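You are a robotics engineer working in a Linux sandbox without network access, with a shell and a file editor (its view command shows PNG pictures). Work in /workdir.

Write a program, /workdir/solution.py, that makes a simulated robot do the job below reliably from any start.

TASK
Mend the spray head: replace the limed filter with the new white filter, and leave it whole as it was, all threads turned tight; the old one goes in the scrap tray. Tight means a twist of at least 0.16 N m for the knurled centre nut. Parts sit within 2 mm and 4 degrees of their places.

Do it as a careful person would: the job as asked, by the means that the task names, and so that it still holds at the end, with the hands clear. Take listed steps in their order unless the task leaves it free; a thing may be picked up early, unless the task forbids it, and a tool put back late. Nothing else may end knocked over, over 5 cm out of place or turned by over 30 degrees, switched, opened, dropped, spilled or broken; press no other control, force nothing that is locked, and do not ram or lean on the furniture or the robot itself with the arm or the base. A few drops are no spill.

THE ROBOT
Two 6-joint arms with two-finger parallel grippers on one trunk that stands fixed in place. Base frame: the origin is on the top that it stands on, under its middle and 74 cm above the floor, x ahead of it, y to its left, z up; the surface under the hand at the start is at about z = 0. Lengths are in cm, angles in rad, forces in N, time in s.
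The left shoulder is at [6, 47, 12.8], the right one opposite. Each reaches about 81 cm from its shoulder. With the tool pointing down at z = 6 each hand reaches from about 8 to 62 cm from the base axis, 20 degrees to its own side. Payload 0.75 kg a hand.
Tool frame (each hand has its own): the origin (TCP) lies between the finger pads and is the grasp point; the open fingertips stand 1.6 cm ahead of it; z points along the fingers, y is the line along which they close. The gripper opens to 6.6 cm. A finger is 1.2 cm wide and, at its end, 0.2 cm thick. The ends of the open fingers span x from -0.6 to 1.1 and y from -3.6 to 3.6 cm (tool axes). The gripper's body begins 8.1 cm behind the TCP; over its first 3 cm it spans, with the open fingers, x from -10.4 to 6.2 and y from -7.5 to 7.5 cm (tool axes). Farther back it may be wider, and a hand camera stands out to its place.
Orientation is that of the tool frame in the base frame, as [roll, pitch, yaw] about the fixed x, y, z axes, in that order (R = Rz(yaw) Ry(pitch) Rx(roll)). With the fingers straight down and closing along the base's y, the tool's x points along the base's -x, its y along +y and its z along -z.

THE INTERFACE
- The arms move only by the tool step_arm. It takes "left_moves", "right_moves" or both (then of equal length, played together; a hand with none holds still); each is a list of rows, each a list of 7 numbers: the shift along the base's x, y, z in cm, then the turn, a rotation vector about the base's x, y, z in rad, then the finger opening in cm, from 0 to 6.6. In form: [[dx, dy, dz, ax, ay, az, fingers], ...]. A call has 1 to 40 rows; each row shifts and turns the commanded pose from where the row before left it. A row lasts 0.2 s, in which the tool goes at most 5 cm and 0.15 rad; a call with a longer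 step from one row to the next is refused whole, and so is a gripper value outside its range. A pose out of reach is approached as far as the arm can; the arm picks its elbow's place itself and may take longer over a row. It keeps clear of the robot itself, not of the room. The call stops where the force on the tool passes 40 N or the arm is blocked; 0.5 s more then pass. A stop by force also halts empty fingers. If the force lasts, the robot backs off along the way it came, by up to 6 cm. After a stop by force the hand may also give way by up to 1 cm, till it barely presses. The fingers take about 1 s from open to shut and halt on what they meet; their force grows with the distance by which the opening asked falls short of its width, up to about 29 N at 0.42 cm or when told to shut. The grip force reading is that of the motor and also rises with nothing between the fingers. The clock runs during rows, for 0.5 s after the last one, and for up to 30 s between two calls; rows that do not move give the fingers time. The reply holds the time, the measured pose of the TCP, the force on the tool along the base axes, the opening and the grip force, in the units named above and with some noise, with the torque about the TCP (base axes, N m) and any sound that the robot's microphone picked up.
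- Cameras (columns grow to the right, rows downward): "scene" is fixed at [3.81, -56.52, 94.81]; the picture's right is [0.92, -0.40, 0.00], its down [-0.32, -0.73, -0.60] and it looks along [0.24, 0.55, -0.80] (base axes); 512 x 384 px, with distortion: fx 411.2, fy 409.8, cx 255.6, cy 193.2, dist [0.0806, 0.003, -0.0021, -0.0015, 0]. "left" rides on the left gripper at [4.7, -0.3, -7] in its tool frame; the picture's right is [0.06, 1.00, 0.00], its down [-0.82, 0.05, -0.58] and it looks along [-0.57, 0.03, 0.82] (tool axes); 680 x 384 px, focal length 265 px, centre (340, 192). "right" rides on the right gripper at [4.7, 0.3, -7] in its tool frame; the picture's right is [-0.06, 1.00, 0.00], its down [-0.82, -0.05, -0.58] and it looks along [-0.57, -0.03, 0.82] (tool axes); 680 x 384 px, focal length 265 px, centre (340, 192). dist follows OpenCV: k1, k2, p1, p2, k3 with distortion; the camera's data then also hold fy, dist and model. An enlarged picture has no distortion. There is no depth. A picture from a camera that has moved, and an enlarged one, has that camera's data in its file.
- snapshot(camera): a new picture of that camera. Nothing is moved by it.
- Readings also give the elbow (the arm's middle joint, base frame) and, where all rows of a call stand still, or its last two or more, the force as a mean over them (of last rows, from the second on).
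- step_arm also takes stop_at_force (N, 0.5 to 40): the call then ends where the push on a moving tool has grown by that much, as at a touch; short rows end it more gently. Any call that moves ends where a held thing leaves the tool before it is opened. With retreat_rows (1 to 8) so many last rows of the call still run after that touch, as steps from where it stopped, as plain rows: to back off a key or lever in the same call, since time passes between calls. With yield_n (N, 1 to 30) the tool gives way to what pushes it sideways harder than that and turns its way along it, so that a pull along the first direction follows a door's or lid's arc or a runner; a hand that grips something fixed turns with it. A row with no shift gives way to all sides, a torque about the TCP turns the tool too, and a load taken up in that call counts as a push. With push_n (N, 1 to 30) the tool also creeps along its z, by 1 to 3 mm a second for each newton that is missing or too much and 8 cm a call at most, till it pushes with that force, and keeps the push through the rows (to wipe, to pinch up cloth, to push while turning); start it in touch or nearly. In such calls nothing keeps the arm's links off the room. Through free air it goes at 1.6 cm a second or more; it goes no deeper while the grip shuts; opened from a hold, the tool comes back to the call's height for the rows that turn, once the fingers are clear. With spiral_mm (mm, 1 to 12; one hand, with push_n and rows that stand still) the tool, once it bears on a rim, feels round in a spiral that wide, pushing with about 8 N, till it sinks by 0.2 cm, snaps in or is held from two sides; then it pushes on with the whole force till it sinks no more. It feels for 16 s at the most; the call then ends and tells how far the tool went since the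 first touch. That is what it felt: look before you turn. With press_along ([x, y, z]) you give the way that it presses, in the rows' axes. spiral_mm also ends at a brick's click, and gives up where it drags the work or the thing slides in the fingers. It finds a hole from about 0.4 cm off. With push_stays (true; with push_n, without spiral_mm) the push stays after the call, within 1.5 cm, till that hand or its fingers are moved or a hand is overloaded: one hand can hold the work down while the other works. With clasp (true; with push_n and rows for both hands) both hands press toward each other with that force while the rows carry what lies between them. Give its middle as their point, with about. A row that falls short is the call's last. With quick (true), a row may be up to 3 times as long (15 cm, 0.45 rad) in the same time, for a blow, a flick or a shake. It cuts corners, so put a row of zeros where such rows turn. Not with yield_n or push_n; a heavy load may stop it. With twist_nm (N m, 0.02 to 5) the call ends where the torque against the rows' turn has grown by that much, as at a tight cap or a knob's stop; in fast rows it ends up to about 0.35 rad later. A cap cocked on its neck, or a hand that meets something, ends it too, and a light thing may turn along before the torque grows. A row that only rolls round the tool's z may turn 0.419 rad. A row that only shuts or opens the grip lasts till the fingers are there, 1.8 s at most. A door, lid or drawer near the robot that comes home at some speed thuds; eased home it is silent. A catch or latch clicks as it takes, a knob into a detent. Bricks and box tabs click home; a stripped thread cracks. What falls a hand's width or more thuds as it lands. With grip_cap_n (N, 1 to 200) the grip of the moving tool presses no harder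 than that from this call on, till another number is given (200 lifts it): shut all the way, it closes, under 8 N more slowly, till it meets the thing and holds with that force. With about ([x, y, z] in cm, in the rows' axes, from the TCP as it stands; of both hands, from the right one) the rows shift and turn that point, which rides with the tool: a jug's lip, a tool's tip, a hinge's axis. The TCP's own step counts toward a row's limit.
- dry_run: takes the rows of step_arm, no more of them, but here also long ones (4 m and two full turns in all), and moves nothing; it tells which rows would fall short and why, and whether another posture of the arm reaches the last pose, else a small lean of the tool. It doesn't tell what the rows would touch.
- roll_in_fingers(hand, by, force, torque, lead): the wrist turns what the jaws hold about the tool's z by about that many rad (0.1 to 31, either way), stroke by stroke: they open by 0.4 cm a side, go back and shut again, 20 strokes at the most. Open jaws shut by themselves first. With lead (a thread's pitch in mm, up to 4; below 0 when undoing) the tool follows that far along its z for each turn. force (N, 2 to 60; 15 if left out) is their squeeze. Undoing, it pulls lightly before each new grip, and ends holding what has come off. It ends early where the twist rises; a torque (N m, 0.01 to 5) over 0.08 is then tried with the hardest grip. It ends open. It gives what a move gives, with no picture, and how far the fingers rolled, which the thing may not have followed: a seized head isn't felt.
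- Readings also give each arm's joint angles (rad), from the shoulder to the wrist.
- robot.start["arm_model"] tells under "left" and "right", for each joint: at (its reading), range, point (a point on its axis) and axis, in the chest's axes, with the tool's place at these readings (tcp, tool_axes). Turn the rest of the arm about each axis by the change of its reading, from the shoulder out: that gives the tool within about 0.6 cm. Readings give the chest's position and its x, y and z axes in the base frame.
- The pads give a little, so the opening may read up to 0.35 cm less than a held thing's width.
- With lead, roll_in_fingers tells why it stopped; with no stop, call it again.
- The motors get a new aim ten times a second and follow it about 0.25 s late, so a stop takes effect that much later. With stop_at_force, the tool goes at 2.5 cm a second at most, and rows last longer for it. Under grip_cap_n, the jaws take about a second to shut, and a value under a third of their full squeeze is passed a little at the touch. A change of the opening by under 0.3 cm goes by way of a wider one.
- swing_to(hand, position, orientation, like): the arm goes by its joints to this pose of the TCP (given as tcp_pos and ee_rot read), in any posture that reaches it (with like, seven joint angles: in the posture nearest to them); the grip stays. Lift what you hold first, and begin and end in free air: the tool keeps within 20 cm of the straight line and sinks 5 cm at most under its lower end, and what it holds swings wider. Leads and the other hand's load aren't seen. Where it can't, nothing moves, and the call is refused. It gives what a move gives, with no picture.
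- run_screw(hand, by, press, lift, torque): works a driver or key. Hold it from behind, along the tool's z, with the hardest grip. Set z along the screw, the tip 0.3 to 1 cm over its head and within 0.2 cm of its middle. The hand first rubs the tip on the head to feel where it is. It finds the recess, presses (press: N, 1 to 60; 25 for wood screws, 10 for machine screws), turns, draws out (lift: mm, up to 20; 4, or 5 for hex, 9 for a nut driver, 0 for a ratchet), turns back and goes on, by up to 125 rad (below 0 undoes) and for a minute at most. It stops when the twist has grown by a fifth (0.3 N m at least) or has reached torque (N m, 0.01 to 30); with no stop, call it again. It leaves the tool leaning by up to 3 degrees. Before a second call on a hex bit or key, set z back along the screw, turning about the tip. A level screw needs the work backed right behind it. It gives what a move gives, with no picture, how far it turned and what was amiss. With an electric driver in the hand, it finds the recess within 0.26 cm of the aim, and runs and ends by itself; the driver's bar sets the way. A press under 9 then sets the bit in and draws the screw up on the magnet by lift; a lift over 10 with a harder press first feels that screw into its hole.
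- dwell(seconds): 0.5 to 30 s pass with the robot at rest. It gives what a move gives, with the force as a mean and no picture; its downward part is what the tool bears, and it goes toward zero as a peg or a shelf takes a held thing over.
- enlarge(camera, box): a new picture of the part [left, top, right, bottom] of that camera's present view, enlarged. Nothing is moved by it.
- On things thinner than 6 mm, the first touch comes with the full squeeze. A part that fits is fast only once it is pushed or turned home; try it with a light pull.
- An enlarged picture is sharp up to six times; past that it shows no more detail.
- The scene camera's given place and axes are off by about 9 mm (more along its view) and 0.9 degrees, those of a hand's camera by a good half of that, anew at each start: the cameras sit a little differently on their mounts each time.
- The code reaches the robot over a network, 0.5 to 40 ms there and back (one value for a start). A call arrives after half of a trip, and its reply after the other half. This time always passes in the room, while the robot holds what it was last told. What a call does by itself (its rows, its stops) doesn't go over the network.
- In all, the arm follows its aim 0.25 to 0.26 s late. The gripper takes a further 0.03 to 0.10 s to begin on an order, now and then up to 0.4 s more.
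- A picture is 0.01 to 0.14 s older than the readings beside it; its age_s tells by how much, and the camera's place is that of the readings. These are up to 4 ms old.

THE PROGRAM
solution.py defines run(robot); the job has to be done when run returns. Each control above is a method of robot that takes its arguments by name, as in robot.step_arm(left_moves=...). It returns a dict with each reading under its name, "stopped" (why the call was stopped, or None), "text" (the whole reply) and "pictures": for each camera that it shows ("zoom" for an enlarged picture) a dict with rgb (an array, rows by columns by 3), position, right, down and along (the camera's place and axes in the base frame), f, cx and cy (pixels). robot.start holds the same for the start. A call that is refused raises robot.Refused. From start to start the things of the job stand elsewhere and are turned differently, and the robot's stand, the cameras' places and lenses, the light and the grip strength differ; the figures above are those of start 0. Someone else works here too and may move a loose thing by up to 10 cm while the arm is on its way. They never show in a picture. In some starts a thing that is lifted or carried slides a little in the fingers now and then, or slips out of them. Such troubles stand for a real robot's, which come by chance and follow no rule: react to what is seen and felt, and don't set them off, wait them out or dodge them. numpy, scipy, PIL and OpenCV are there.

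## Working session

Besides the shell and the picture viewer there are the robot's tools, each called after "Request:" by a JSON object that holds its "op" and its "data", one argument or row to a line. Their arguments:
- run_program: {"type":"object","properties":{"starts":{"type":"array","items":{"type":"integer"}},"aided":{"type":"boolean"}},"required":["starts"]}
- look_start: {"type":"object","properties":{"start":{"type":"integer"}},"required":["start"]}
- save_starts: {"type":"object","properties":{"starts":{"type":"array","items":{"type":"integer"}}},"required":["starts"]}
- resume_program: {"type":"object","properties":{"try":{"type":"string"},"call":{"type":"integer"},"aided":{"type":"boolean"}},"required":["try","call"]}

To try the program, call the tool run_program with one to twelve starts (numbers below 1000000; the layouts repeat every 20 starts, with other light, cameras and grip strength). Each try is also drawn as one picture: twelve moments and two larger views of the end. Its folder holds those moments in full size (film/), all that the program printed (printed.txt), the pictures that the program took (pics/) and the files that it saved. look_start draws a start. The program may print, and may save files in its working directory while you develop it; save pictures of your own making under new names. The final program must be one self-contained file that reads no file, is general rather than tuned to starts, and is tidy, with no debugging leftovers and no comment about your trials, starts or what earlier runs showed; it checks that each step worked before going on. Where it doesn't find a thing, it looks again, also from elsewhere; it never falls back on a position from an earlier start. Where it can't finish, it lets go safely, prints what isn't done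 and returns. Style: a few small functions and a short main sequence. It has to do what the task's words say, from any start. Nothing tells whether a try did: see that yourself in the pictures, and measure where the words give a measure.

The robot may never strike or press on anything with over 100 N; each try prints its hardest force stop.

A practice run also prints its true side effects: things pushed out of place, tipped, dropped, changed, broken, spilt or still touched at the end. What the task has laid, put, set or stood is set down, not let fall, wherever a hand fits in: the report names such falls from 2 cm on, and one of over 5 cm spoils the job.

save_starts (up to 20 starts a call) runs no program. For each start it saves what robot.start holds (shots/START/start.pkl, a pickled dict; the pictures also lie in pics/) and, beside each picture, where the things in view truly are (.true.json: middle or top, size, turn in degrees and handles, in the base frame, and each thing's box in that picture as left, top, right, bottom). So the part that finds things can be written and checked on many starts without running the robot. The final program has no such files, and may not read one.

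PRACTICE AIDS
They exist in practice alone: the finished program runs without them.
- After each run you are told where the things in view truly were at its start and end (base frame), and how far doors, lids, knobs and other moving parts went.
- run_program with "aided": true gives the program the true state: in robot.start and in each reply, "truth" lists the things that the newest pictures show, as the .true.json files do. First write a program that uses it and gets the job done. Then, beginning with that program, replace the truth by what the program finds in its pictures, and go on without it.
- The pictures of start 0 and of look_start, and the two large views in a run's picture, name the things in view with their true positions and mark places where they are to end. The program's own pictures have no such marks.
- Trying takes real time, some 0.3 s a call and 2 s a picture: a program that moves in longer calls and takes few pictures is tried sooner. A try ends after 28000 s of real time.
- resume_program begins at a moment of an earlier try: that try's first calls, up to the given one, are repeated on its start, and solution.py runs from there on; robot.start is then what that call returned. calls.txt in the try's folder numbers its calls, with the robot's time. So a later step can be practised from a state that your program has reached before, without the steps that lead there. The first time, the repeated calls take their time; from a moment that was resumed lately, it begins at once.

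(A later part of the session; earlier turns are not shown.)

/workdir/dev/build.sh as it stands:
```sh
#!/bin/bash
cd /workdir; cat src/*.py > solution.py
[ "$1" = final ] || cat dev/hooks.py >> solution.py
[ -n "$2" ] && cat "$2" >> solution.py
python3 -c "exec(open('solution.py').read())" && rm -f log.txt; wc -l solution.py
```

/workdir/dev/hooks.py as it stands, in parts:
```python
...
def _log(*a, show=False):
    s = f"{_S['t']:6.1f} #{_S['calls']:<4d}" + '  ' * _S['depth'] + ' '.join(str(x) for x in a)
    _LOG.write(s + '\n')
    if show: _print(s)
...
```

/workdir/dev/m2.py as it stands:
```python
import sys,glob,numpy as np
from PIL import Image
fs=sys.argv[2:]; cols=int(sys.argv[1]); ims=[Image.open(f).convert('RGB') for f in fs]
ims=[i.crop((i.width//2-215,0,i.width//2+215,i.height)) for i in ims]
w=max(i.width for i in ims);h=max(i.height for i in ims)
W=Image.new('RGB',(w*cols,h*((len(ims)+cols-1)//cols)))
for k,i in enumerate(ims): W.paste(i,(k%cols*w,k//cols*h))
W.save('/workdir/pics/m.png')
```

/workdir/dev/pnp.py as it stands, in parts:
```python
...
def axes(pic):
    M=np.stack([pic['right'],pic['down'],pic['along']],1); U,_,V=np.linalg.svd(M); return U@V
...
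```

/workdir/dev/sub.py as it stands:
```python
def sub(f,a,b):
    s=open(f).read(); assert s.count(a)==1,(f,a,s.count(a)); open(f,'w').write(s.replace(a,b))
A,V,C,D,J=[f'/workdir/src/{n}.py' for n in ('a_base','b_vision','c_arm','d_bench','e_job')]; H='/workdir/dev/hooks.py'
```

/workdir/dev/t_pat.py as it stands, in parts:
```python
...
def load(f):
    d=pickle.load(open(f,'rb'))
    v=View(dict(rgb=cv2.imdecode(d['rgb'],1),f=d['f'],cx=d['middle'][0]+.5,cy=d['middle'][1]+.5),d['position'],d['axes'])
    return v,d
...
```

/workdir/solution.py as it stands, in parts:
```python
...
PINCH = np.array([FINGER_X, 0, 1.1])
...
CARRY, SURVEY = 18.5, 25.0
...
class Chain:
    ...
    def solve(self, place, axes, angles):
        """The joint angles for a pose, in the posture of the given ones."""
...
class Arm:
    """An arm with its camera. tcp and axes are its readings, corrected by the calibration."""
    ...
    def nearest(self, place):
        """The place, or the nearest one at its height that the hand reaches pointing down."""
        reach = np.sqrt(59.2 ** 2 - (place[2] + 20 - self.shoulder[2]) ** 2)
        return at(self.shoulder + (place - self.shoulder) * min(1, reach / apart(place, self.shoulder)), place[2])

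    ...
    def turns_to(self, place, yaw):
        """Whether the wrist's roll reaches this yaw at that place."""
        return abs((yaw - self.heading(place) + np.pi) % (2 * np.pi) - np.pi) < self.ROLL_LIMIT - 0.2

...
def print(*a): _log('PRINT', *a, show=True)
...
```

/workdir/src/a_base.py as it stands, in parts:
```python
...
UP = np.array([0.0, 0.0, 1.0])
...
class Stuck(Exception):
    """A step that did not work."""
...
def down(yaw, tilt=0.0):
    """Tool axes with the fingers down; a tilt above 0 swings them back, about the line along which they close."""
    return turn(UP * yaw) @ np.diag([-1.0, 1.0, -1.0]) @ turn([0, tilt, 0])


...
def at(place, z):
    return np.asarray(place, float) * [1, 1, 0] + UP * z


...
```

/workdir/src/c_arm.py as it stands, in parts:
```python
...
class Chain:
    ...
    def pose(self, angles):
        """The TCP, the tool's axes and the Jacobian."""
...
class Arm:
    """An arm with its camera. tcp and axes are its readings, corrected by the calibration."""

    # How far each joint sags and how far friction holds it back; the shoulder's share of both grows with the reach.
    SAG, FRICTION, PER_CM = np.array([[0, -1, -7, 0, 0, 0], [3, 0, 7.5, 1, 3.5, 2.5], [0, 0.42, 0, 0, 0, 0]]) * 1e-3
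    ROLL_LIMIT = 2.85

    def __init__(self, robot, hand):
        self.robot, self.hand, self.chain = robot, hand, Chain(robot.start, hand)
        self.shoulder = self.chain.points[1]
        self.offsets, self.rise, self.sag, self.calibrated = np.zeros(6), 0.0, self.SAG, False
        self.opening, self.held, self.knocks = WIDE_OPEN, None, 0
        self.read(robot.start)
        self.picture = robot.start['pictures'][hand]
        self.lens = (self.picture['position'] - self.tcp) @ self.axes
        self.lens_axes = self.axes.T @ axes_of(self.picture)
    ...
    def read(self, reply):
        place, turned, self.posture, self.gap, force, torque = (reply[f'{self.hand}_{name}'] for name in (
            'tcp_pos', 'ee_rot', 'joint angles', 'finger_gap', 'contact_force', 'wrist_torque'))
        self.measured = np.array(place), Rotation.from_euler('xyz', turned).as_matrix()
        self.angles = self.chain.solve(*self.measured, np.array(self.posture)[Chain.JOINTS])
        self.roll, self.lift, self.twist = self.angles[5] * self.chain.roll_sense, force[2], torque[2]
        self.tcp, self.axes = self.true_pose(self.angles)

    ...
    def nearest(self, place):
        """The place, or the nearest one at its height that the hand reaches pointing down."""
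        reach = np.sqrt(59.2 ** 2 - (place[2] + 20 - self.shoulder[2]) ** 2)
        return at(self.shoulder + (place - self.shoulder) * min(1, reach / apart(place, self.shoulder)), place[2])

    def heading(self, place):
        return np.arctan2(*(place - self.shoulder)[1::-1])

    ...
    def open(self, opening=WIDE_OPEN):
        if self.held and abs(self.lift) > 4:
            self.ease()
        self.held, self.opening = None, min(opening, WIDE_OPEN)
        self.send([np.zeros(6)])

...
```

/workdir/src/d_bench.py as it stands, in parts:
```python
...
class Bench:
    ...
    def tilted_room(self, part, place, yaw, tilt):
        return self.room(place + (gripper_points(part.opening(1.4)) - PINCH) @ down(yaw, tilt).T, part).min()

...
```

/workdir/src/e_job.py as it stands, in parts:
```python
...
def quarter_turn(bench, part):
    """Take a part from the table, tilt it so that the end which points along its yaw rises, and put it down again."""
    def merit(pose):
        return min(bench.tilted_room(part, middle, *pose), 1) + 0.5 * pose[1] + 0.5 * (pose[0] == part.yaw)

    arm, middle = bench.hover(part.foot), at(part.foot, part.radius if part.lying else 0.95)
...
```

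Request:
{"op": "run_program", "data": {
  "starts": [161,163,165,167,169,171,172,174],
  "aided": true
}}

```text
start 161: the program ran to its end; ended at 342 s after 256 calls; force stops 0; side effects: none; picture: runs/048_start161/film.png
truly, at the start (base frame, cm): white filter middle [26.0, 3.2, 1.3], turned -175.0 degrees; chrome shell middle [20.8, -1.0, 9.3], turned -90.0 degrees; spray rose middle [20.8, -1.0, 11.1], turned -90.0 degrees; knurled centre nut middle [20.8, -1.0, 12.5], turned -90.0 degrees; scrap tray top [15.4, -26.9, 0.4], turned -101.0 degrees; leaflet middle [39.3, 8.7, 13.3], turned -91.0 degrees; scrap tray middle [15.4, -26.9, 1.5], turned -101.0 degrees
truly, at the end (base frame, cm): white filter middle [26.0, 3.2, 1.3], turned -175.0 degrees; chrome shell middle [8.2, -2.8, 2.7], turned -164.0 degrees; spray rose middle [11.8, 12.0, 0.7], turned -91.0 degrees; knurled centre nut middle [20.8, 12.3, 0.7], turned -58.0 degrees; limed filter middle [20.8, -1.0, 9.1], turned -90.0 degrees; scrap tray top [15.4, -26.9, 0.4], turned -101.0 degrees; scrap tray middle [15.4, -26.9, 1.5], turned -101.0 degrees; descaler carton middle [51.8, 56.0, 3.0], turned -85.0 degrees; leaflet middle [39.3, 8.7, 13.3], turned -91.0 degrees
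 196.7 #148     SOUND heard: thud
 198.5 #149 PRINT Trouble: INJECTED drop of the shell at [10.48  5.13  0.  ] tilt 0.7.
 218.3 #165 PRINT Trouble: a place is out of reach.
 237.3 #179 PRINT Trouble: a place is out of reach.
 256.4 #193 PRINT Trouble: a place is out of reach.
 275.4 #207 PRINT Trouble: a place is out of reach.
 294.5 #221 PRINT Trouble: a place is out of reach.
 312.7 #235 PRINT Trouble: a place is out of reach.
 332.4 #249 PRINT Trouble: a place is out of reach.
 341.6 #256 PRINT Not done: take the shell off; put the limed filter in the scrap tray; fit the new filter; fit the shell; fit the rose; do the nut up tight; see that the limed filter is still in the tray.
 341.6 #256 END cpu 57

start 163: the program ran to its end; ended at 533 s after 445 calls; force stops 0; side effects: none; picture: runs/048_start163/film.png
truly, at the start (base frame, cm): white filter middle [11.1, 3.9, 1.3], turned -155.0 degrees; chrome shell middle [20.8, 4.0, 9.3], turned -90.0 degrees; spray rose middle [20.8, 4.0, 11.1], turned -90.0 degrees; knurled centre nut middle [20.8, 4.0, 12.5], turned -90.0 degrees; scrap tray top [21.1, -19.4, 0.4], turned 19.0 degrees; leaflet middle [41.6, 3.9, 13.3], turned -90.0 degrees; scrap tray middle [21.1, -19.4, 1.5], turned 19.0 degrees
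truly, at the end (base frame, cm): chrome shell middle [20.9, 4.0, 9.3], turned -90.0 degrees; spray rose middle [20.8, 4.1, 11.1], turned -90.0 degrees; knurled centre nut middle [20.8, 4.0, 12.5], turned -10.0 degrees; limed filter middle [20.6, -19.7, 1.7], turned -90.0 degrees; scrap tray top [21.1, -19.4, 0.4], turned 19.0 degrees; descaler carton middle [51.8, 61.0, 3.0], turned -85.0 degrees; scrap tray middle [21.1, -19.4, 1.5], turned 19.0 degrees
 532.8 #445 PRINT The spray head is mended; the wrist read a twist of 0.31 N m on the nut.
 532.8 #445 END cpu 45

start 165: the program ran to its end; ended at 933 s after 709 calls; force stops 0; side effects: none; picture: runs/048_start165/film.png
truly, at the start (base frame, cm): white filter middle [23.0, -16.5, 1.3], turned 166.0 degrees; chrome shell middle [20.8, 4.0, 9.3], turned -90.0 degrees; spray rose middle [20.8, 4.0, 11.1], turned -90.0 degrees; knurled centre nut middle [20.8, 4.0, 12.5], turned -90.0 degrees; scrap tray top [18.1, -28.8, 0.4], turned -88.0 degrees; leaflet middle [44.1, -8.4, 13.3], turned -98.0 degrees; scrap tray middle [18.1, -28.8, 1.5], turned -88.0 degrees; descaler carton middle [51.8, 61.0, 3.0], turned -85.0 degrees
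truly, at the end (base frame, cm): chrome shell middle [20.8, 3.9, 9.3], turned -90.0 degrees; spray rose middle [20.8, 3.9, 11.1], turned -120.0 degrees; knurled centre nut middle [20.8, 4.0, 12.5], turned -17.0 degrees; limed filter middle [18.1, -28.9, 1.7], turned -89.0 degrees; scrap tray top [18.1, -28.8, 0.4], turned -88.0 degrees; scrap tray middle [18.1, -28.8, 1.5], turned -88.0 degrees; descaler carton middle [51.8, 61.0, 3.0], turned -85.0 degrees
 406.7 #352     SOUND heard: thud
 407.8 #353 PRINT Trouble: INJECTED drop of the rose at [11.13 17.23  0.  ] tilt 0.3.
 475.6 #419     SOUND heard: thud
 477.4 #420 PRINT Trouble: INJECTED drop of the nut at [11.74 19.36  0.  ] tilt 0.7.
 574.0 #484     SOUND heard: thud
 575.8 #485 PRINT Trouble: INJECTED drop of the nut at [18.83 16.39  0.  ] tilt 0.7.
 720.2 #572 PRINT Trouble: the nut was upside down.
 932.5 #709 PRINT The spray head is mended; the wrist read a twist of 0.30 N m on the nut.
 932.5 #709 END cpu 130

start 167: the program ran to its end; ended at 311 s after 235 calls; force stops 0; side effects: none; picture: runs/048_start167/film.png
truly, at the start (base frame, cm): white filter middle [3.3, -12.5, 1.3], turned -73.0 degrees; chrome shell middle [15.8, 14.0, 9.3], turned -90.0 degrees; spray rose middle [15.8, 14.0, 11.1], turned -90.0 degrees; knurled centre nut middle [15.8, 14.0, 12.5], turned -90.0 degrees; scrap tray top [19.4, -17.0, 0.4], turned -86.0 degrees; leaflet middle [38.7, 15.3, 13.3], turned -107.0 degrees; scrap tray middle [19.4, -17.0, 1.5], turned -86.0 degrees
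truly, at the end (base frame, cm): white filter middle [3.3, -12.5, 1.3], turned -73.0 degrees; chrome shell middle [35.5, 47.4, 1.5], turned -90.0 degrees; spray rose middle [26.5, 32.8, 0.7], turned -61.0 degrees; knurled centre nut middle [21.8, 27.0, 0.7], turned -72.0 degrees; limed filter middle [29.8, 25.9, 1.7], turned -115.0 degrees; scrap tray top [19.4, -17.0, 0.4], turned -86.0 degrees; leaflet middle [38.7, 15.3, 13.3], turned -107.0 degrees; descaler carton middle [46.8, 71.0, 3.0], turned -85.0 degrees; scrap tray middle [19.4, -17.0, 1.5], turned -86.0 degrees
 208.3 #157     SOUND heard: thud
 210.1 #158 PRINT Trouble: INJECTED drop of the limed filter at [18.11 23.09  0.  ] tilt 0.7.
 221.4 #167 PRINT Trouble: there is no room for the hand at the limed filter.
 232.6 #176 PRINT Trouble: there is no room for the hand at the limed filter.
 252.0 #189 PRINT Trouble: there is no room for the hand at the limed filter.
 272.4 #202 PRINT Trouble: there is no room for the hand at the limed filter.
 283.2 #211 PRINT Trouble: there is no room for the hand at the limed filter.
 293.8 #220 PRINT Trouble: there is no room for the hand at the limed filter.
 305.4 #229 PRINT Trouble: there is no room for the hand at the limed filter.
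 311.5 #235 PRINT Not done: put the limed filter in the scrap tray; fit the new filter; fit the shell; fit the rose; do the nut up tight; see that the limed filter is still in the tray.
 311.5 #235 END cpu 68

start 169: the program ran to its end; ended at 617 s after 496 calls; force stops 0; side effects: none; picture: runs/048_start169/film.png
truly, at the start (base frame, cm): white filter middle [17.6, 1.1, 1.3], turned 15.0 degrees; chrome shell middle [20.8, 9.0, 9.3], turned -90.0 degrees; spray rose middle [20.8, 9.0, 11.1], turned -90.0 degrees; knurled centre nut middle [20.8, 9.0, 12.5], turned -90.0 degrees; scrap tray top [18.1, -9.8, 0.4], turned 163.0 degrees; scrap tray middle [18.1, -9.8, 1.5], turned 163.0 degrees; leaflet middle [47.9, 5.3, 13.3], turned -94.0 degrees
truly, at the end (base frame, cm): chrome shell middle [20.9, 9.0, 9.3], turned -91.0 degrees; spray rose middle [20.8, 9.1, 11.1], turned -91.0 degrees; knurled centre nut middle [20.8, 9.0, 12.5], turned -12.0 degrees; limed filter middle [17.4, -9.5, 1.7], turned -13.0 degrees; scrap tray top [18.1, -9.8, 0.4], turned 163.0 degrees; descaler carton middle [51.8, 66.0, 3.0], turned -85.0 degrees
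 255.7 #195     SOUND heard: thud
 257.9 #196 PRINT Trouble: INJECTED drop of the limed filter at [11.37  2.47  0.  ] tilt 1.0.
 361.2 #276     SOUND heard: thud
 363.3 #277 PRINT Trouble: INJECTED drop of the new filter at [16.06 19.45  0.  ] tilt 1.0.
 616.8 #496 PRINT The spray head is mended; the wrist read a twist of 0.30 N m on the nut.
 616.8 #496 END cpu 51

start 171: the program ran to its end; ended at 550 s after 450 calls; force stops 0; side effects: none; picture: runs/048_start171/film.png
truly, at the start (base frame, cm): white filter middle [13.2, 17.2, 1.3], turned 15.0 degrees; chrome shell middle [20.8, 9.0, 9.3], turned -90.0 degrees; spray rose middle [20.8, 9.0, 11.1], turned -90.0 degrees; knurled centre nut middle [20.8, 9.0, 12.5], turned -90.0 degrees; scrap tray top [23.4, -20.5, 0.4], turned -51.0 degrees; leaflet middle [40.9, 20.9, 13.3], turned -86.0 degrees; scrap tray middle [23.4, -20.5, 1.5], turned -51.0 degrees
truly, at the end (base frame, cm): chrome shell middle [20.8, 9.0, 9.3], turned -82.0 degrees; spray rose middle [20.8, 9.0, 11.1], turned -91.0 degrees; knurled centre nut middle [20.8, 9.0, 12.5], turned 16.0 degrees; limed filter middle [23.7, -20.4, 1.7], turned -59.0 degrees; scrap tray top [23.4, -20.5, 0.4], turned -51.0 degrees; leaflet middle [40.9, 20.9, 13.3], turned -86.0 degrees; scrap tray middle [23.4, -20.5, 1.5], turned -51.0 degrees; descaler carton middle [51.8, 66.0, 3.0], turned -85.0 degrees
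 202.3 #152     SOUND heard: thud
 203.8 #153 PRINT Trouble: INJECTED drop of the limed filter at [10.26  2.94  0.  ] tilt 0.5.
 550.1 #450 PRINT The spray head is mended; the wrist read a twist of 0.29 N m on the nut.
 550.1 #450 END cpu 45

start 172: the program ran to its end; ended at 618 s after 521 calls; force stops 0; side effects: none; picture: runs/048_start172/film.png
truly, at the start (base frame, cm): white filter middle [24.2, -5.1, 1.3], turned -24.0 degrees; chrome shell middle [20.8, 9.0, 9.3], turned -90.0 degrees; spray rose middle [20.8, 9.0, 11.1], turned -90.0 degrees; knurled centre nut middle [20.8, 9.0, 12.5], turned -90.0 degrees; scrap tray top [12.9, -13.7, 0.4], turned -111.0 degrees; leaflet middle [48.5, 12.0, 13.3], turned -80.0 degrees; scrap tray middle [12.9, -13.7, 1.5], turned -111.0 degrees
truly, at the end (base frame, cm): chrome shell middle [20.8, 9.0, 9.3], turned -95.0 degrees; spray rose middle [20.8, 9.0, 11.1], turned -91.0 degrees; knurled centre nut middle [20.8, 9.0, 12.5], turned -8.0 degrees; limed filter middle [12.7, -13.4, 1.7], turned -90.0 degrees; scrap tray top [12.9, -13.6, 0.4], turned -111.0 degrees; descaler carton middle [51.8, 66.0, 3.0], turned -85.0 degrees; leaflet middle [48.5, 12.0, 13.3], turned -80.0 degrees; scrap tray middle [12.9, -13.6, 1.5], turned -111.0 degrees
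 174.1 #129     SOUND heard: thud
 176.0 #130 PRINT Trouble: INJECTED drop of the shell at [15.54 -0.87  0.  ] tilt 0.9.
 285.1 #232 PRINT Trouble: the fingers met something on their way to the new filter.
 362.6 #295     SOUND heard: thud
 364.9 #296 PRINT Trouble: INJECTED drop of the new filter at [12.06  2.73  0.  ] tilt 1.0.
 618.0 #521 PRINT The spray head is mended; the wrist read a twist of 0.30 N m on the nut.
 618.0 #521 END cpu 51

start 174: the program ran to its end; ended at 751 s after 586 calls; force stops 0; side effects: none; picture: runs/048_start174/film.png
truly, at the start (base frame, cm): white filter middle [15.4, 9.0, 1.3], turned 172.0 degrees; chrome shell middle [20.8, 19.0, 9.3], turned -90.0 degrees; spray rose middle [20.8, 19.0, 11.1], turned -90.0 degrees; knurled centre nut middle [20.8, 19.0, 12.5], turned -90.0 degrees; scrap tray top [21.1, -12.6, 0.4], turned 96.0 degrees; leaflet middle [47.9, 12.2, 13.3], turned -91.0 degrees
truly, at the end (base frame, cm): chrome shell middle [20.8, 18.9, 9.3], turned -108.0 degrees; spray rose middle [20.8, 18.9, 11.1], turned -89.0 degrees; knurled centre nut middle [20.8, 19.0, 12.5], turned -93.0 degrees; limed filter middle [20.5, -12.5, 1.7], turned 50.0 degrees; scrap tray top [21.1, -12.6, 0.4], turned 96.0 degrees; scrap tray middle [21.1, -12.6, 1.5], turned 96.0 degrees; leaflet middle [47.9, 12.2, 13.3], turned -91.0 degrees; descaler carton middle [51.8, 76.0, 3.0], turned -85.0 degrees
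 167.5 #127     SOUND heard: thud
 168.5 #128 PRINT Trouble: INJECTED drop of the shell at [10.57 13.77  0.  ] tilt 0.2.
 196.4 #156     SOUND heard: thud
 197.8 #157 PRINT Trouble: INJECTED drop of the limed filter at [19.91  2.02  0.  ] tilt 0.5.
 437.6 #367     SOUND heard: thud
 438.9 #368 PRINT Trouble: INJECTED drop of the nut at [15.05  9.96  0.  ] tilt 0.3.
 554.8 #450 PRINT Trouble: the nut was upside down.
 750.5 #586 PRINT The spray head is mended; the wrist read a twist of 0.32 N m on the nut.
 750.5 #586 END cpu 101
```

```bash
cd /workdir && awk '$1>198 && $1<219' runs/048_start161/log.txt | sed 's/  */ /g' | cut -c1-175 | tail -12; echo; awk '$1>210 && $1<222' runs/048_start167/log.txt | sed 's/  */ /g' | cut -c1-175 | tail -8; grep find_leaflet runs/048_start167/log.txt | cut -c1-150; python3 dev/m2.py 2 $(ls runs/048_start161/v*lying.jpg | head -1) $(ls runs/048_start167/v*lying.jpg | head -1)
```

```text
 209.6 #161 face v034_shell None share None lean None off guess None err None tilt 89 cpu 0.1
 209.6 #161 face ANY v035_shell None share 0.19 lean None off guess None err None tilt 89 cpu 0.8
 209.6 #161 lying v036_lying (array([ 7.81, -2.25, 2.37]), 1.8482023524778137) share 0.6739130434782609 ([8.2, -2.8, 2.7], 89, -164.0)
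 209.6 #161 > quarter_turn shell
 213.3 #162 move left [10.57 -3.04 18.5 ] err [0.07 0.03 0.13] rot [-0. 0.1 0.1] Fz -3.4 gap 6.57
 214.5 #163 move left [16.36 -4.63 18.63] err [-0.01 -0.03 -0.01] rot [-0.1 -0.1 -0.2] Fz -5.3 gap 6.57
 217.0 #164 move left [16.34 -4.7 18.5 ] err [ 0.13 -0.08 -0.35] rot [0.3 0. 0.6] Fz 2.7 gap 6.57
 218.3 #165 move left [ 7.81 -2.25 18.5 ] err [ 0.08 -0.05 0.18] rot [-0.1 -0. -0.1] Fz 3.2 gap 6.57
 218.3 #165 ! move a place is out of reach
 218.3 #165 ! quarter_turn a place is out of reach
 218.3 #165 PRINT Trouble: a place is out of reach.
 218.3 #165 > let_go

 216.6 #166 face v026_limed_filter None share 0.42 lean None off guess None err None tilt 90 cpu 0.6
 216.6 #166 face ANY v027_limed_filter None share 0.42 lean None off guess None err None tilt 90 cpu 0.8
 216.6 #166 lying v028_lying (array([29.94, 25.67, 1.37]), 2.7035510521983777) share 0.6846369300102815 ([29.8, 25.9, 1.7], 90, -115.0)
 216.6 #166 > quarter_turn limed filter
 221.4 #167 move left [29.94 25.67 18.5 ] err [0.2 0. 0.04] rot [ 0.1 -0.2 0. ] Fz -2.6 gap 6.58
 221.4 #167 ! quarter_turn there is no room for the hand at the limed filter
 221.4 #167 PRINT Trouble: there is no room for the hand at the limed filter.
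 221.4 #167 > let_go
  29.3 #21    find_leaflet (array([29. , 17.5,  0. ]), array([ 0.95, -0.31,  0.  ]))
```

View /workdir/pics/m.png

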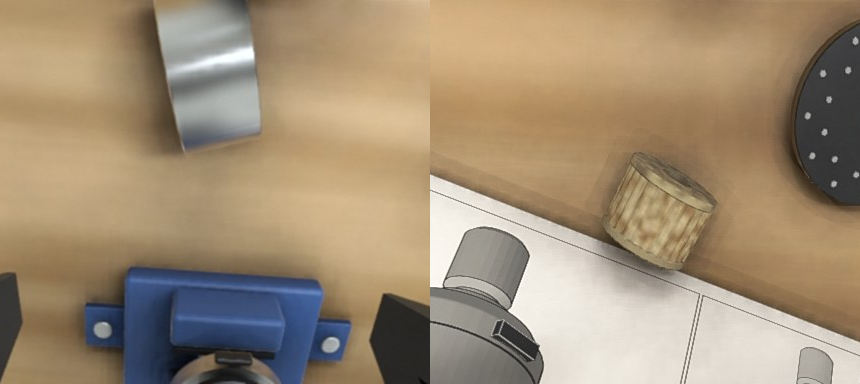

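```bash
cd /workdir && python3 - <<'E'
exec(open('dev/sub.py').read())
sub(C,"""    ROLL_LIMIT = 2.85
""","""    ROLL_LIMIT = 2.85
    REACH, HAND = 59.2, 20.0  # from the shoulder to the wrist at most, and from there to the TCP
""")
sub(C,"""        reach = np.sqrt(59.2 ** 2 - (place[2] + 20 - self.shoulder[2]) ** 2)
""","""        reach = np.sqrt(self.REACH ** 2 - (place[2] + self.HAND - self.shoulder[2]) ** 2)
""")
sub(C,"""    def heading(self, place):""","""    def reaches(self, place, axes):
        return np.linalg.norm(place - self.HAND * axes[:, 2] - self.shoulder) < self.REACH

    def heading(self, place):""")
sub(J,"""        return min(bench.tilted_room(part, middle, *pose), 1) + 0.5 * pose[1] + 0.5 * (pose[0] == part.yaw)
""","""        room = min(bench.tilted_room(part, middle, *pose), 1)
        return room + 0.5 * pose[1] + 0.5 * (pose[0] == part.yaw) + 3 * arm.reaches(middle + UP * 11, down(*pose))
""")
E
cat src/*.py | awk 'length>120'
cat > dev/x_lie.py <<'E'

_set_aside = set_aside
_done = []
def set_aside(bench, part):
    _set_aside(bench, part)
    if part is bench.shell and not _done:
        _done.append(1)
        _log('INJECT lying shell', show=True)
        arm = bench.main
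        place = at(arm.shoulder, 0) + 48.5 * np.array([np.sin(0.17), -np.cos(0.17), 0])
        bench.turning_place = lambda *a: (place, arm.heading(place) + 0.5)
        try: quarter_turn(bench, part)
        finally: del bench.turning_place
        part.yaw += np.pi
        raise Stuck('INJECTED')
E
dev/build.sh dev dev/x_lie.py
```

```text
1419 solution.py
```

Request:
{"op": "run_program", "data": {
  "starts": [160,174,176],
  "aided": true
}}

```text
start 160: the program ran to its end; ended at 668 s after 509 calls; force stops 0; side effects: none; picture: runs/049_start160/film.png
truly, at the start (base frame, cm): white filter middle [30.4, 3.5, 1.3], turned -171.0 degrees; chrome shell middle [30.8, 19.0, 9.3], turned -90.0 degrees; spray rose middle [30.8, 19.0, 11.1], turned -90.0 degrees; knurled centre nut middle [30.8, 19.0, 12.5], turned -90.0 degrees; scrap tray top [21.0, -8.6, 0.4], turned -115.0 degrees; scrap tray middle [21.0, -8.6, 1.5], turned -115.0 degrees; leaflet middle [59.9, 22.5, 13.3], turned -83.0 degrees
truly, at the end (base frame, cm): white filter middle [30.8, 18.9, 9.1], turned -161.0 degrees; chrome shell middle [30.7, 19.0, 9.3], turned -103.0 degrees; spray rose middle [30.7, 19.0, 11.1], turned -91.0 degrees; knurled centre nut middle [30.8, 19.0, 12.5], turned -53.0 degrees; limed filter middle [20.6, -8.7, 1.7], turned -55.0 degrees; scrap tray top [21.0, -8.6, 0.4], turned -115.0 degrees; leaflet middle [59.9, 22.5, 13.3], turned -83.0 degrees
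 197.8 #144 INJECT lying shell
 225.2 #169 PRINT Trouble: row 1 steps farther than a row can; nothing moved.
 378.8 #312 PRINT Trouble: the shell is not where it was.
 668.3 #508 PRINT The spray head is mended; the wrist read a twist of 0.30 N m on the nut.
 668.3 #508 END cpu 54

start 174: the program ran to its end; ended at 587 s after 501 calls; force stops 0; side effects: none; picture: runs/049_start174/film.png
truly, at the start (base frame, cm): white filter middle [15.4, 9.0, 1.3], turned 172.0 degrees; chrome shell middle [20.8, 19.0, 9.3], turned -90.0 degrees; spray rose middle [20.8, 19.0, 11.1], turned -90.0 degrees; knurled centre nut middle [20.8, 19.0, 12.5], turned -90.0 degrees; scrap tray top [21.1, -12.6, 0.4], turned 96.0 degrees; leaflet middle [47.9, 12.2, 13.3], turned -91.0 degrees
truly, at the end (base frame, cm): chrome shell middle [20.8, 19.0, 9.3], turned -95.0 degrees; spray rose middle [20.8, 19.1, 11.1], turned -91.0 degrees; knurled centre nut middle [20.8, 19.0, 12.5], turned -8.0 degrees; limed filter middle [20.7, -12.7, 1.7], turned -90.0 degrees; scrap tray top [21.1, -12.6, 0.4], turned 96.0 degrees; scrap tray middle [21.1, -12.6, 1.5], turned 96.0 degrees; leaflet middle [47.9, 12.2, 13.3], turned -91.0 degrees; descaler carton middle [51.8, 76.0, 3.0], turned -85.0 degrees
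 179.3 #140 INJECT lying shell
 202.3 #162 PRINT Trouble: row 1 steps farther than a row can; nothing moved.
 359.9 #314 PRINT Trouble: the shell is not where it was.
 587.0 #500 PRINT The spray head is mended; the wrist read a twist of 0.31 N m on the nut.
 587.0 #500 END cpu 51

start 176: the program ran to its end; ended at 575 s after 492 calls; force stops 0; side effects: none; picture: runs/049_start176/film.png
truly, at the start (base frame, cm): white filter middle [28.2, -5.0, 1.3], turned 21.0 degrees; chrome shell middle [30.8, 14.0, 9.3], turned -90.0 degrees; spray rose middle [30.8, 14.0, 11.1], turned -90.0 degrees; knurled centre nut middle [30.8, 14.0, 12.5], turned -90.0 degrees; scrap tray top [24.7, -20.1, 0.4], turned -86.0 degrees; leaflet middle [54.2, 17.5, 13.3], turned -74.0 degrees; scrap tray middle [24.7, -20.1, 1.5], turned -86.0 degrees
truly, at the end (base frame, cm): white filter middle [30.9, 14.0, 9.1], turned 19.0 degrees; chrome shell middle [30.9, 13.9, 9.3], turned -90.0 degrees; spray rose middle [30.9, 14.0, 11.1], turned -90.0 degrees; knurled centre nut middle [30.8, 14.0, 12.5], turned -3.0 degrees; limed filter middle [24.1, -20.4, 1.7], turned -90.0 degrees; scrap tray top [24.7, -20.1, 0.4], turned -86.0 degrees; scrap tray middle [24.7, -20.1, 1.5], turned -86.0 degrees; leaflet middle [54.2, 17.5, 13.3], turned -74.0 degrees
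 180.6 #137 INJECT lying shell
 202.4 #159 PRINT Trouble: row 1 steps farther than a row can; nothing moved.
 575.0 #491 PRINT The spray head is mended; the wrist read a twist of 0.30 N m on the nut.
 575.0 #491 END cpu 44
```

```bash
cd /workdir && dev/build.sh final && ls shots | head -3 && python3 - <<'E'
import pickle,glob
exec(open('solution.py').read())
class R:
    class Refused(Exception): pass
    def __init__(s): s.start=pickle.load(open(sorted(glob.glob('shots/*/start.pkl'))[0],'rb'))
    def swing_to(s,**k): raise s.Refused()
arm=Arm(R(),'left')
def solves(m,yaw,tilt):
    try:
        q=arm.chain.solve(at(m,CARRY),down(yaw),arm.angles); ax=down(yaw,tilt)
        for h in (10,3,0): q=arm.chain.solve(arm.nearest(m+UP*h-ax@PINCH),ax,q)
        return True
    except (Stuck,ValueError): return False
m=np.array([7.81,-2.25,2.65])
for yaw in (1.85,1.85-np.pi):
    print(round(yaw,2),arm.turns_to(m,yaw),[(t,bool(arm.reaches(m+UP*11,down(yaw,t))),solves(m,yaw,t)) for t in (0,.29,.58)])
from collections import Counter
rng=np.random.default_rng(0); c=Counter()
for _ in range(600):
    a=rng.uniform(-1.6,0); m=at(arm.shoulder,2)+rng.uniform(35,56)*np.array([np.cos(a),np.sin(a),0]); yaw=rng.uniform(-3,3); t=rng.choice([0,.29,.58])
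    if arm.turns_to(m,yaw): c[bool(arm.reaches(m+UP*11,down(yaw,t))),solves(m,yaw,t)]+=1
print('(reaches, IK solves):',c)
E
```

```text
1305 solution.py
0
1
10
1.85 False [(0, True, True), (0.29, True, True), (0.58, True, True)]
-1.29 True [(0, True, True), (0.29, True, True), (0.58, False, False)]
(reaches, IK solves): Counter({(True, True): 442, (False, False): 45, (True, False): 16, (False, True): 15})
```

```bash
cd /workdir && cp -r src src_bak_050 && cp solution.py solution_final_050.py && cat src/*.py | cmp - solution.py && awk 'length>120' solution.py | wc -l; grep -c -E "_log|truth|pickle|INJECT" solution.py; diff solution_final_043.py solution.py | grep '^>' | cut -c1-125
```

```text
0
0
>     REACH, HAND = 59.2, 20.0  # from the shoulder to the wrist at most, and from there to the TCP
>         self.opening, self.held, self.knocks = WIDE_OPEN, None, 0
>         reach = np.sqrt(self.REACH ** 2 - (place[2] + self.HAND - self.shoulder[2]) ** 2)
>     def reaches(self, place, axes):
>         return np.linalg.norm(place - self.HAND * axes[:, 2] - self.shoulder) < self.REACH
> 
>             self.knocks += 1
>         """Go straight up; slowly at first, where a part may still be on the stud. Let go of what is held fast."""
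>             try:
>                 self.move(place + UP * min(2, z - place[2]), axes, 0.7)
>             except Stuck:
>                 self.open(self.gap + 1)
>                 raise
>         self.turned, self.face_up = 0.0, True
>     def note_turn(self, view, middle):
>         """A plain ring does not show how it is turned."""
> 
> 
> class Rose(Part):
>     first_phase = 0.0
> 
>     def note_turn(self, view, middle):
>         """Tell from its ring of twelve nozzles how far it is turned in the fingers, against when it was first held."""
>         spokes = circle(1, count=360)[:, :3]
>         bright = view.colours(middle + np.multiply.outer((2.25, 2.33, 2.41), spokes))[..., 0]
>         phase = np.nansum(bright * (spokes @ [1, 1j, 0]) ** 12)
>         self.first_phase = self.first_phase or phase
>         self.turned = np.angle(phase * np.conj(self.first_phase)) / 12
>         self.face_up = abs(phase) >= 0.2 * abs(self.first_phase)
> 
>         self.rose = Rose('rose', DARK_GREY, 2.68, 0.55, 1.4, 10.4, 2.3)
>         return True
>     found = find_lying(view, part, at(place, part.radius), reach)
>     if found is None or bench.room(found[0], part) < 0.2:
>         return False
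>     part.foot, part.lying = at(found[0], 0), True
>     part.yaw = found[1] + np.pi * round((part.yaw - found[1]) / np.pi)
>     return True
>     view = arm.look_in_hand(guess, part.radius + 1.3)
>     found = find_near(view, part, guess, (0.9, 0.25, 1.2), 0.1)
>     part.note_turn(view, found[0])
>         room = min(bench.tilted_room(part, middle, *pose), 1)
>         return room + 0.5 * pose[1] + 0.5 * (pose[0] == part.yaw) + 3 * arm.reaches(middle + UP * 11, down(*pose))
> def turn_over(bench, arm, part):
>     """Put the held part on its side and break off the step: finding the part again takes it the rest of the way."""
>     arm.rise_to(CARRY)
>     place, yaw = bench.turning_place(arm, part)
>     set_down(bench, arm, place)
>     part.yaw = yaw
>     quarter_turn(bench, part)
>     raise Stuck(f'the {part.name} was upside down')
> 
> 
>         if not arm.held.face_up:
>             turn_over(bench, arm, arm.held)
>     if abs(part.turned) > 0.025:
>         arm.ease()
>         arm.spin(-part.turned, rate=0.08)
>         turn_over(bench, arm, nut)
>             if sum(arm.knocks for arm in bench.arms) > 3:
>                 break
```

Request:
{"op": "run_program", "data": {
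  "starts": [256,257,258,259,260,261,262,263,264,265,266,267]
}}

```text
start 256: the program ran to its end; ended at 549 s after 467 calls; force stops 0; side effects: none; picture: runs/050_start256/film.png
truly, at the start (base frame, cm): white filter middle [28.2, -4.9, 1.3], turned 21.0 degrees; chrome shell middle [30.8, 14.0, 9.3], turned -90.0 degrees; spray rose middle [30.8, 14.0, 11.1], turned -90.0 degrees; knurled centre nut middle [30.8, 14.0, 12.5], turned -90.0 degrees; scrap tray top [24.7, -20.1, 0.4], turned -86.0 degrees; leaflet middle [54.2, 17.6, 13.3], turned -74.0 degrees; scrap tray middle [24.7, -20.1, 1.5], turned -86.0 degrees
truly, at the end (base frame, cm): chrome shell middle [30.8, 14.0, 9.3], turned -91.0 degrees; spray rose middle [30.9, 14.0, 11.1], turned -92.0 degrees; knurled centre nut middle [30.8, 14.0, 12.5], turned -7.0 degrees; limed filter middle [25.2, -20.0, 1.7], turned -89.0 degrees; scrap tray top [24.7, -20.1, 0.4], turned -86.0 degrees; scrap tray middle [24.7, -20.1, 1.5], turned -86.0 degrees; leaflet middle [54.2, 17.6, 13.3], turned -74.0 degrees
The spray head is mended; the wrist read a twist of 0.30 N m on the nut.

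start 257: the program ran to its end; ended at 610 s after 516 calls; force stops 1, the hardest at 52 N; side effects: none; picture: runs/050_start257/film.png
truly, at the start (base frame, cm): white filter middle [38.2, -6.7, 1.3], turned -173.0 degrees; chrome shell middle [30.8, 14.0, 9.3], turned -90.0 degrees; spray rose middle [30.8, 14.0, 11.1], turned -90.0 degrees; knurled centre nut middle [30.8, 14.0, 12.5], turned -90.0 degrees; scrap tray top [21.3, 3.0, 0.4], turned 105.0 degrees; leaflet middle [52.1, 17.6, 13.3], turned -92.0 degrees; scrap tray middle [21.3, 3.0, 1.5], turned 105.0 degrees
truly, at the end (base frame, cm): white filter middle [30.8, 14.0, 9.1], turned 156.0 degrees; chrome shell middle [30.9, 14.0, 9.3], turned -91.0 degrees; spray rose middle [30.8, 13.9, 11.1], turned -92.0 degrees; knurled centre nut middle [30.8, 14.0, 12.5], turned -11.0 degrees; limed filter middle [20.7, 2.9, 1.7], turned -90.0 degrees; scrap tray top [21.3, 3.0, 0.4], turned 105.0 degrees; leaflet middle [52.1, 17.6, 13.3], turned -92.0 degrees
Trouble: the left arm was stopped on its way.
Trouble: the new filter is not where it was.
The spray head is mended; the wrist read a twist of 0.32 N m on the nut.

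start 258: the program ran to its end; ended at 516 s after 422 calls; force stops 0; side effects: none; picture: runs/050_start258/film.png
truly, at the start (base frame, cm): white filter middle [13.9, -5.3, 1.3], turned -99.0 degrees; chrome shell middle [25.8, 9.0, 9.3], turned -90.0 degrees; spray rose middle [25.8, 9.0, 11.1], turned -90.0 degrees; knurled centre nut middle [25.8, 9.0, 12.5], turned -90.0 degrees; scrap tray top [26.3, -12.9, 0.4], turned -55.0 degrees; scrap tray middle [26.3, -12.9, 1.5], turned -55.0 degrees; leaflet middle [53.5, 1.5, 13.3], turned -86.0 degrees
truly, at the end (base frame, cm): chrome shell middle [25.8, 8.9, 9.3], turned -95.0 degrees; spray rose middle [25.8, 8.9, 11.1], turned -91.0 degrees; knurled centre nut middle [25.8, 9.0, 12.5], turned -2.0 degrees; limed filter middle [26.0, -13.2, 1.7], turned -89.0 degrees; scrap tray top [26.3, -12.9, 0.4], turned -55.0 degrees; descaler carton middle [56.8, 66.0, 3.0], turned -85.0 degrees; scrap tray middle [26.3, -12.9, 1.5], turned -55.0 degrees
The spray head is mended; the wrist read a twist of 0.31 N m on the nut.

start 259: the program ran to its end; ended at 463 s after 392 calls; force stops 0; side effects: none; picture: runs/050_start259/film.png
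truly, at the start (base frame, cm): white filter middle [12.4, 5.7, 1.3], turned 18.0 degrees; chrome shell middle [30.8, 19.0, 9.3], turned -90.0 degrees; spray rose middle [30.8, 19.0, 11.1], turned -90.0 degrees; knurled centre nut middle [30.8, 19.0, 12.5], turned -90.0 degrees; scrap tray top [25.5, -1.4, 0.4], turned -124.0 degrees; leaflet middle [52.9, 14.3, 13.3], turned -86.0 degrees
truly, at the end (base frame, cm): chrome shell middle [30.8, 19.0, 9.3], turned -90.0 degrees; spray rose middle [30.9, 19.0, 11.1], turned -91.0 degrees; knurled centre nut middle [30.8, 19.0, 12.5], turned 0.0 degrees; limed filter middle [25.3, -1.6, 1.7], turned -90.0 degrees; scrap tray top [25.5, -1.5, 0.4], turned -124.0 degrees; leaflet middle [52.9, 14.3, 13.3], turned -86.0 degrees
The spray head is mended; the wrist read a twist of 0.30 N m on the nut.

start 260: the program ran to its end; ended at 506 s after 423 calls; force stops 0; side effects: none; picture: runs/050_start260/film.png
truly, at the start (base frame, cm): white filter middle [30.4, 3.5, 1.3], turned -171.0 degrees; chrome shell middle [30.8, 19.0, 9.3], turned -90.0 degrees; spray rose middle [30.8, 19.0, 11.1], turned -90.0 degrees; knurled centre nut middle [30.8, 19.0, 12.5], turned -90.0 degrees; scrap tray top [21.0, -8.6, 0.4], turned -115.0 degrees; leaflet middle [59.9, 22.5, 13.3], turned -83.0 degrees
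truly, at the end (base frame, cm): white filter middle [30.8, 18.9, 9.1], turned -171.0 degrees; chrome shell middle [30.8, 18.9, 9.3], turned -90.0 degrees; spray rose middle [30.8, 19.0, 11.1], turned -92.0 degrees; knurled centre nut middle [30.8, 19.0, 12.5], turned -11.0 degrees; limed filter middle [20.4, -9.1, 1.7], turned -90.0 degrees; scrap tray top [21.0, -8.6, 0.4], turned -115.0 degrees; leaflet middle [59.9, 22.5, 13.3], turned -83.0 degrees
The spray head is mended; the wrist read a twist of 0.32 N m on the nut.

start 261: the program ran to its end; ended at 573 s after 454 calls; force stops 0; side effects: none; picture: runs/050_start261/film.png
truly, at the start (base frame, cm): white filter middle [26.0, 3.2, 1.3], turned -175.0 degrees; chrome shell middle [20.8, -1.0, 9.3], turned -90.0 degrees; spray rose middle [20.8, -1.0, 11.1], turned -90.0 degrees; knurled centre nut middle [20.8, -1.0, 12.5], turned -90.0 degrees; scrap tray top [15.4, -26.9, 0.4], turned -101.0 degrees; leaflet middle [39.3, 8.7, 13.3], turned -91.0 degrees; scrap tray middle [15.4, -26.9, 1.5], turned -101.0 degrees
truly, at the end (base frame, cm): white filter middle [20.8, -1.0, 9.1], turned 116.0 degrees; chrome shell middle [20.8, -1.1, 9.3], turned -91.0 degrees; spray rose middle [20.8, -1.0, 11.1], turned -91.0 degrees; knurled centre nut middle [20.8, -1.0, 12.5], turned -19.0 degrees; limed filter middle [16.4, -26.9, 1.7], turned -90.0 degrees; scrap tray top [15.4, -26.8, 0.4], turned -101.0 degrees; scrap tray middle [15.4, -26.8, 1.5], turned -101.0 degrees; descaler carton middle [51.8, 56.0, 3.0], turned -85.0 degrees; leaflet middle [39.3, 8.7, 13.3], turned -91.0 degrees
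Trouble: the shell is not in the fingers.
The spray head is mended; the wrist read a twist of 0.29 N m on the nut.

start 262: the program ran to its end; ended at 549 s after 471 calls; force stops 0; side effects: none; picture: runs/050_start262/film.png
truly, at the start (base frame, cm): white filter middle [22.2, -10.2, 1.3], turned 72.0 degrees; chrome shell middle [20.8, 4.0, 9.3], turned -90.0 degrees; spray rose middle [20.8, 4.0, 11.1], turned -90.0 degrees; knurled centre nut middle [20.8, 4.0, 12.5], turned -90.0 degrees; scrap tray top [8.2, -14.7, 0.4], turned 114.0 degrees; leaflet middle [48.0, -2.1, 13.3], turned -100.0 degrees; scrap tray middle [8.2, -14.7, 1.5], turned 114.0 degrees
truly, at the end (base frame, cm): white filter middle [20.8, 4.1, 9.1], turned 73.0 degrees; chrome shell middle [20.8, 3.9, 9.3], turned -91.0 degrees; spray rose middle [20.8, 4.0, 11.1], turned -92.0 degrees; knurled centre nut middle [20.8, 4.0, 12.5], turned -7.0 degrees; limed filter middle [7.7, -14.7, 1.7], turned -83.0 degrees; scrap tray top [8.2, -14.7, 0.4], turned 114.0 degrees; descaler carton middle [51.8, 61.0, 3.0], turned -85.0 degrees
The spray head is mended; the wrist read a twist of 0.34 N m on the nut.

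start 263: the program ran to its end; ended at 522 s after 434 calls; force stops 0; side effects: none; picture: runs/050_start263/film.png
truly, at the start (base frame, cm): white filter middle [11.1, 3.9, 1.3], turned -155.0 degrees; chrome shell middle [20.8, 4.0, 9.3], turned -90.0 degrees; spray rose middle [20.8, 4.0, 11.1], turned -90.0 degrees; knurled centre nut middle [20.8, 4.0, 12.5], turned -90.0 degrees; scrap tray top [21.1, -19.4, 0.4], turned 19.0 degrees; leaflet middle [41.6, 3.9, 13.3], turned -90.0 degrees; scrap tray middle [21.1, -19.4, 1.5], turned 19.0 degrees
truly, at the end (base frame, cm): chrome shell middle [20.8, 4.1, 9.3], turned -90.0 degrees; spray rose middle [20.8, 4.0, 11.1], turned -91.0 degrees; knurled centre nut middle [20.8, 4.0, 12.5], turned -12.0 degrees; limed filter middle [20.6, -19.3, 1.7], turned -90.0 degrees; scrap tray top [21.1, -19.4, 0.4], turned 19.0 degrees; descaler carton middle [51.8, 61.0, 3.0], turned -85.0 degrees; scrap tray middle [21.1, -19.4, 1.5], turned 19.0 degrees
The spray head is mended; the wrist read a twist of 0.29 N m on the nut.

start 264: the program ran to its end; ended at 443 s after 387 calls; force stops 0; side effects: none; picture: runs/050_start264/film.png
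truly, at the start (base frame, cm): white filter middle [9.2, 7.6, 1.3], turned 3.0 degrees; chrome shell middle [30.8, 14.0, 9.3], turned -90.0 degrees; spray rose middle [30.8, 14.0, 11.1], turned -90.0 degrees; knurled centre nut middle [30.8, 14.0, 12.5], turned -90.0 degrees; scrap tray top [31.4, 0.7, 0.4], turned -78.0 degrees; leaflet middle [55.1, 17.3, 13.3], turned -87.0 degrees; scrap tray middle [31.4, 0.7, 1.5], turned -78.0 degrees
truly, at the end (base frame, cm): chrome shell middle [30.8, 14.0, 9.3], turned -90.0 degrees; spray rose middle [30.8, 14.0, 11.1], turned -91.0 degrees; knurled centre nut middle [30.8, 14.0, 12.5], turned 7.0 degrees; limed filter middle [31.2, 0.3, 1.7], turned -90.0 degrees; scrap tray top [31.4, 0.6, 0.4], turned -78.0 degrees; leaflet middle [55.1, 17.3, 13.3], turned -87.0 degrees
The spray head is mended; the wrist read a twist of 0.29 N m on the nut.

start 265: the program ran to its end; ended at 608 s after 502 calls; force stops 0; side effects: none; picture: runs/050_start265/film.png
truly, at the start (base frame, cm): white filter middle [23.0, -16.5, 1.3], turned 166.0 degrees; chrome shell middle [20.8, 4.0, 9.3], turned -90.0 degrees; spray rose middle [20.8, 4.0, 11.1], turned -90.0 degrees; knurled centre nut middle [20.8, 4.0, 12.5], turned -90.0 degrees; scrap tray top [18.1, -28.8, 0.4], turned -88.0 degrees; leaflet middle [44.1, -8.4, 13.3], turned -98.0 degrees; scrap tray middle [18.1, -28.8, 1.5], turned -88.0 degrees
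truly, at the end (base frame, cm): chrome shell middle [20.9, 4.0, 9.3], turned -90.0 degrees; spray rose middle [20.8, 4.0, 11.1], turned -92.0 degrees; knurled centre nut middle [20.8, 4.0, 12.5], turned -12.0 degrees; limed filter middle [18.7, -28.9, 1.7], turned -104.0 degrees; scrap tray top [18.1, -28.8, 0.4], turned -88.0 degrees; scrap tray middle [18.1, -28.8, 1.5], turned -88.0 degrees; descaler carton middle [51.8, 61.0, 3.0], turned -85.0 degrees
The spray head is mended; the wrist read a twist of 0.29 N m on the nut.

start 266: the program ran to its end; ended at 532 s after 452 calls; force stops 0; side effects: none; picture: runs/050_start266/film.png
truly, at the start (base frame, cm): white filter middle [16.3, 8.1, 1.3], turned 126.0 degrees; chrome shell middle [25.8, 19.0, 9.3], turned -90.0 degrees; spray rose middle [25.8, 19.0, 11.1], turned -90.0 degrees; knurled centre nut middle [25.8, 19.0, 12.5], turned -90.0 degrees; scrap tray top [18.4, -8.0, 0.4], turned -75.0 degrees; leaflet middle [51.3, 27.7, 13.3], turned -84.0 degrees
truly, at the end (base frame, cm): chrome shell middle [25.8, 19.0, 9.3], turned -91.0 degrees; spray rose middle [25.8, 19.0, 11.1], turned -90.0 degrees; knurled centre nut middle [25.8, 19.0, 12.5], turned 11.0 degrees; limed filter middle [18.6, -7.8, 1.7], turned -90.0 degrees; scrap tray top [18.4, -7.9, 0.4], turned -75.0 degrees; leaflet middle [51.3, 27.7, 13.3], turned -84.0 degrees
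Trouble: the new filter is not where it was.
The spray head is mended; the wrist read a twist of 0.29 N m on the nut.

start 267: the program ran to its end; ended at 634 s after 500 calls; force stops 0; side effects: none; picture: runs/050_start267/film.png
truly, at the start (base frame, cm): white filter middle [3.3, -12.5, 1.3], turned -73.0 degrees; chrome shell middle [15.8, 14.0, 9.3], turned -90.0 degrees; spray rose middle [15.8, 14.0, 11.1], turned -90.0 degrees; knurled centre nut middle [15.8, 14.0, 12.5], turned -90.0 degrees; scrap tray top [19.5, -17.0, 0.4], turned -86.0 degrees; leaflet middle [38.7, 15.3, 13.3], turned -107.0 degrees; scrap tray middle [19.5, -17.0, 1.5], turned -86.0 degrees
truly, at the end (base frame, cm): chrome shell middle [15.8, 14.0, 9.3], turned -91.0 degrees; spray rose middle [15.9, 14.0, 11.1], turned -90.0 degrees; knurled centre nut middle [15.8, 14.0, 12.5], turned -15.0 degrees; limed filter middle [19.1, -16.9, 1.7], turned 75.0 degrees; scrap tray top [19.5, -17.0, 0.4], turned -86.0 degrees; leaflet middle [38.7, 15.3, 13.3], turned -107.0 degrees; descaler carton middle [46.8, 71.0, 3.0], turned -85.0 degrees; scrap tray middle [19.5, -17.0, 1.5], turned -86.0 degrees
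Trouble: the limed filter is not where it was.
The spray head is mended; the wrist read a twist of 0.32 N m on the nut.
```

```bash
cd /workdir && cat runs/050_start257/printed.txt; grep -v -E "(step_arm|swing_to|enlarge)$" runs/050_start257/calls.txt | cut -c1-200 | head; grep enlarge runs/050_start257/calls.txt | awk '{printf "%s@%s ", $1,$2}'; echo; ls runs/050_start257/pics | grep png | tr '\n' ' ' | sed 's/_zoom.png//g'; ls runs/050_start257 runs/050_start257/film
```

```text
Trouble: the left arm was stopped on its way.
Trouble: the new filter is not where it was.
The spray head is mended; the wrist read a twist of 0.32 N m on the nut.
4@3.5 6@4.7 7@4.9 8@4.9 9@5.0 11@8.6 13@10.5 15@14.3 17@18.6 19@21.5 21@24.8 31@38.9 75@110.7 89@125.8 96@132.1 101@137.8 115@152.8 123@159.9 128@166.1 142@181.5 149@187.4 154@193.1 156@193.8 169@207.8 170@208.2 173@215.6 175@219.4 177@222.3 179@226.3 181@228.9 187@237.0 189@238.5 201@251.6 216@273.1 219@275.4 221@276.9 238@293.6 250@304.2 252@323.6 259@332.0 274@347.4 276@348.8 278@350.4 281@352.9 283@354.4 292@363.3 295@366.1 299@369.1 302@371.5 304@372.8 317@385.9 335@402.0 339@405.6 344@410.3 347@412.7 349@414.1 362@427.7 380@443.0 384@447.0 389@451.8 392@454.3 394@455.9 406@468.3 420@479.8 424@483.4 429@488.0 432@490.6 434@492.3 446@505.1 452@510.2 507@596.6 509@601.9 510@602.5 
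000_left.png 000_right.png 000_scene.png 004 006 007 008 009 012 014 017 019 022 024 037 093 109 117 123 138 147 153 169 176 182 184 198 199 203 205 207 209 212 218 220 233 250 253 255 273 286 289 296 312 314 316 319 321 331 334 338 341 343 357 376 380 385 388 390 404 422 427 432 435 437 449 464 468 473 476 478 491 497 555 557 558 runs/050_start257:
calls.txt
film
film.png
pics
printed.txt
solution.py

runs/050_start257/film:
00_0s.png
01_28s.png
02_61s.png
03_86s.png
04_111s.png
05_138s.png
06_191s.png
07_241s.png
08_303s.png
09_381s.png
10_525s.png
11_610s.png
```

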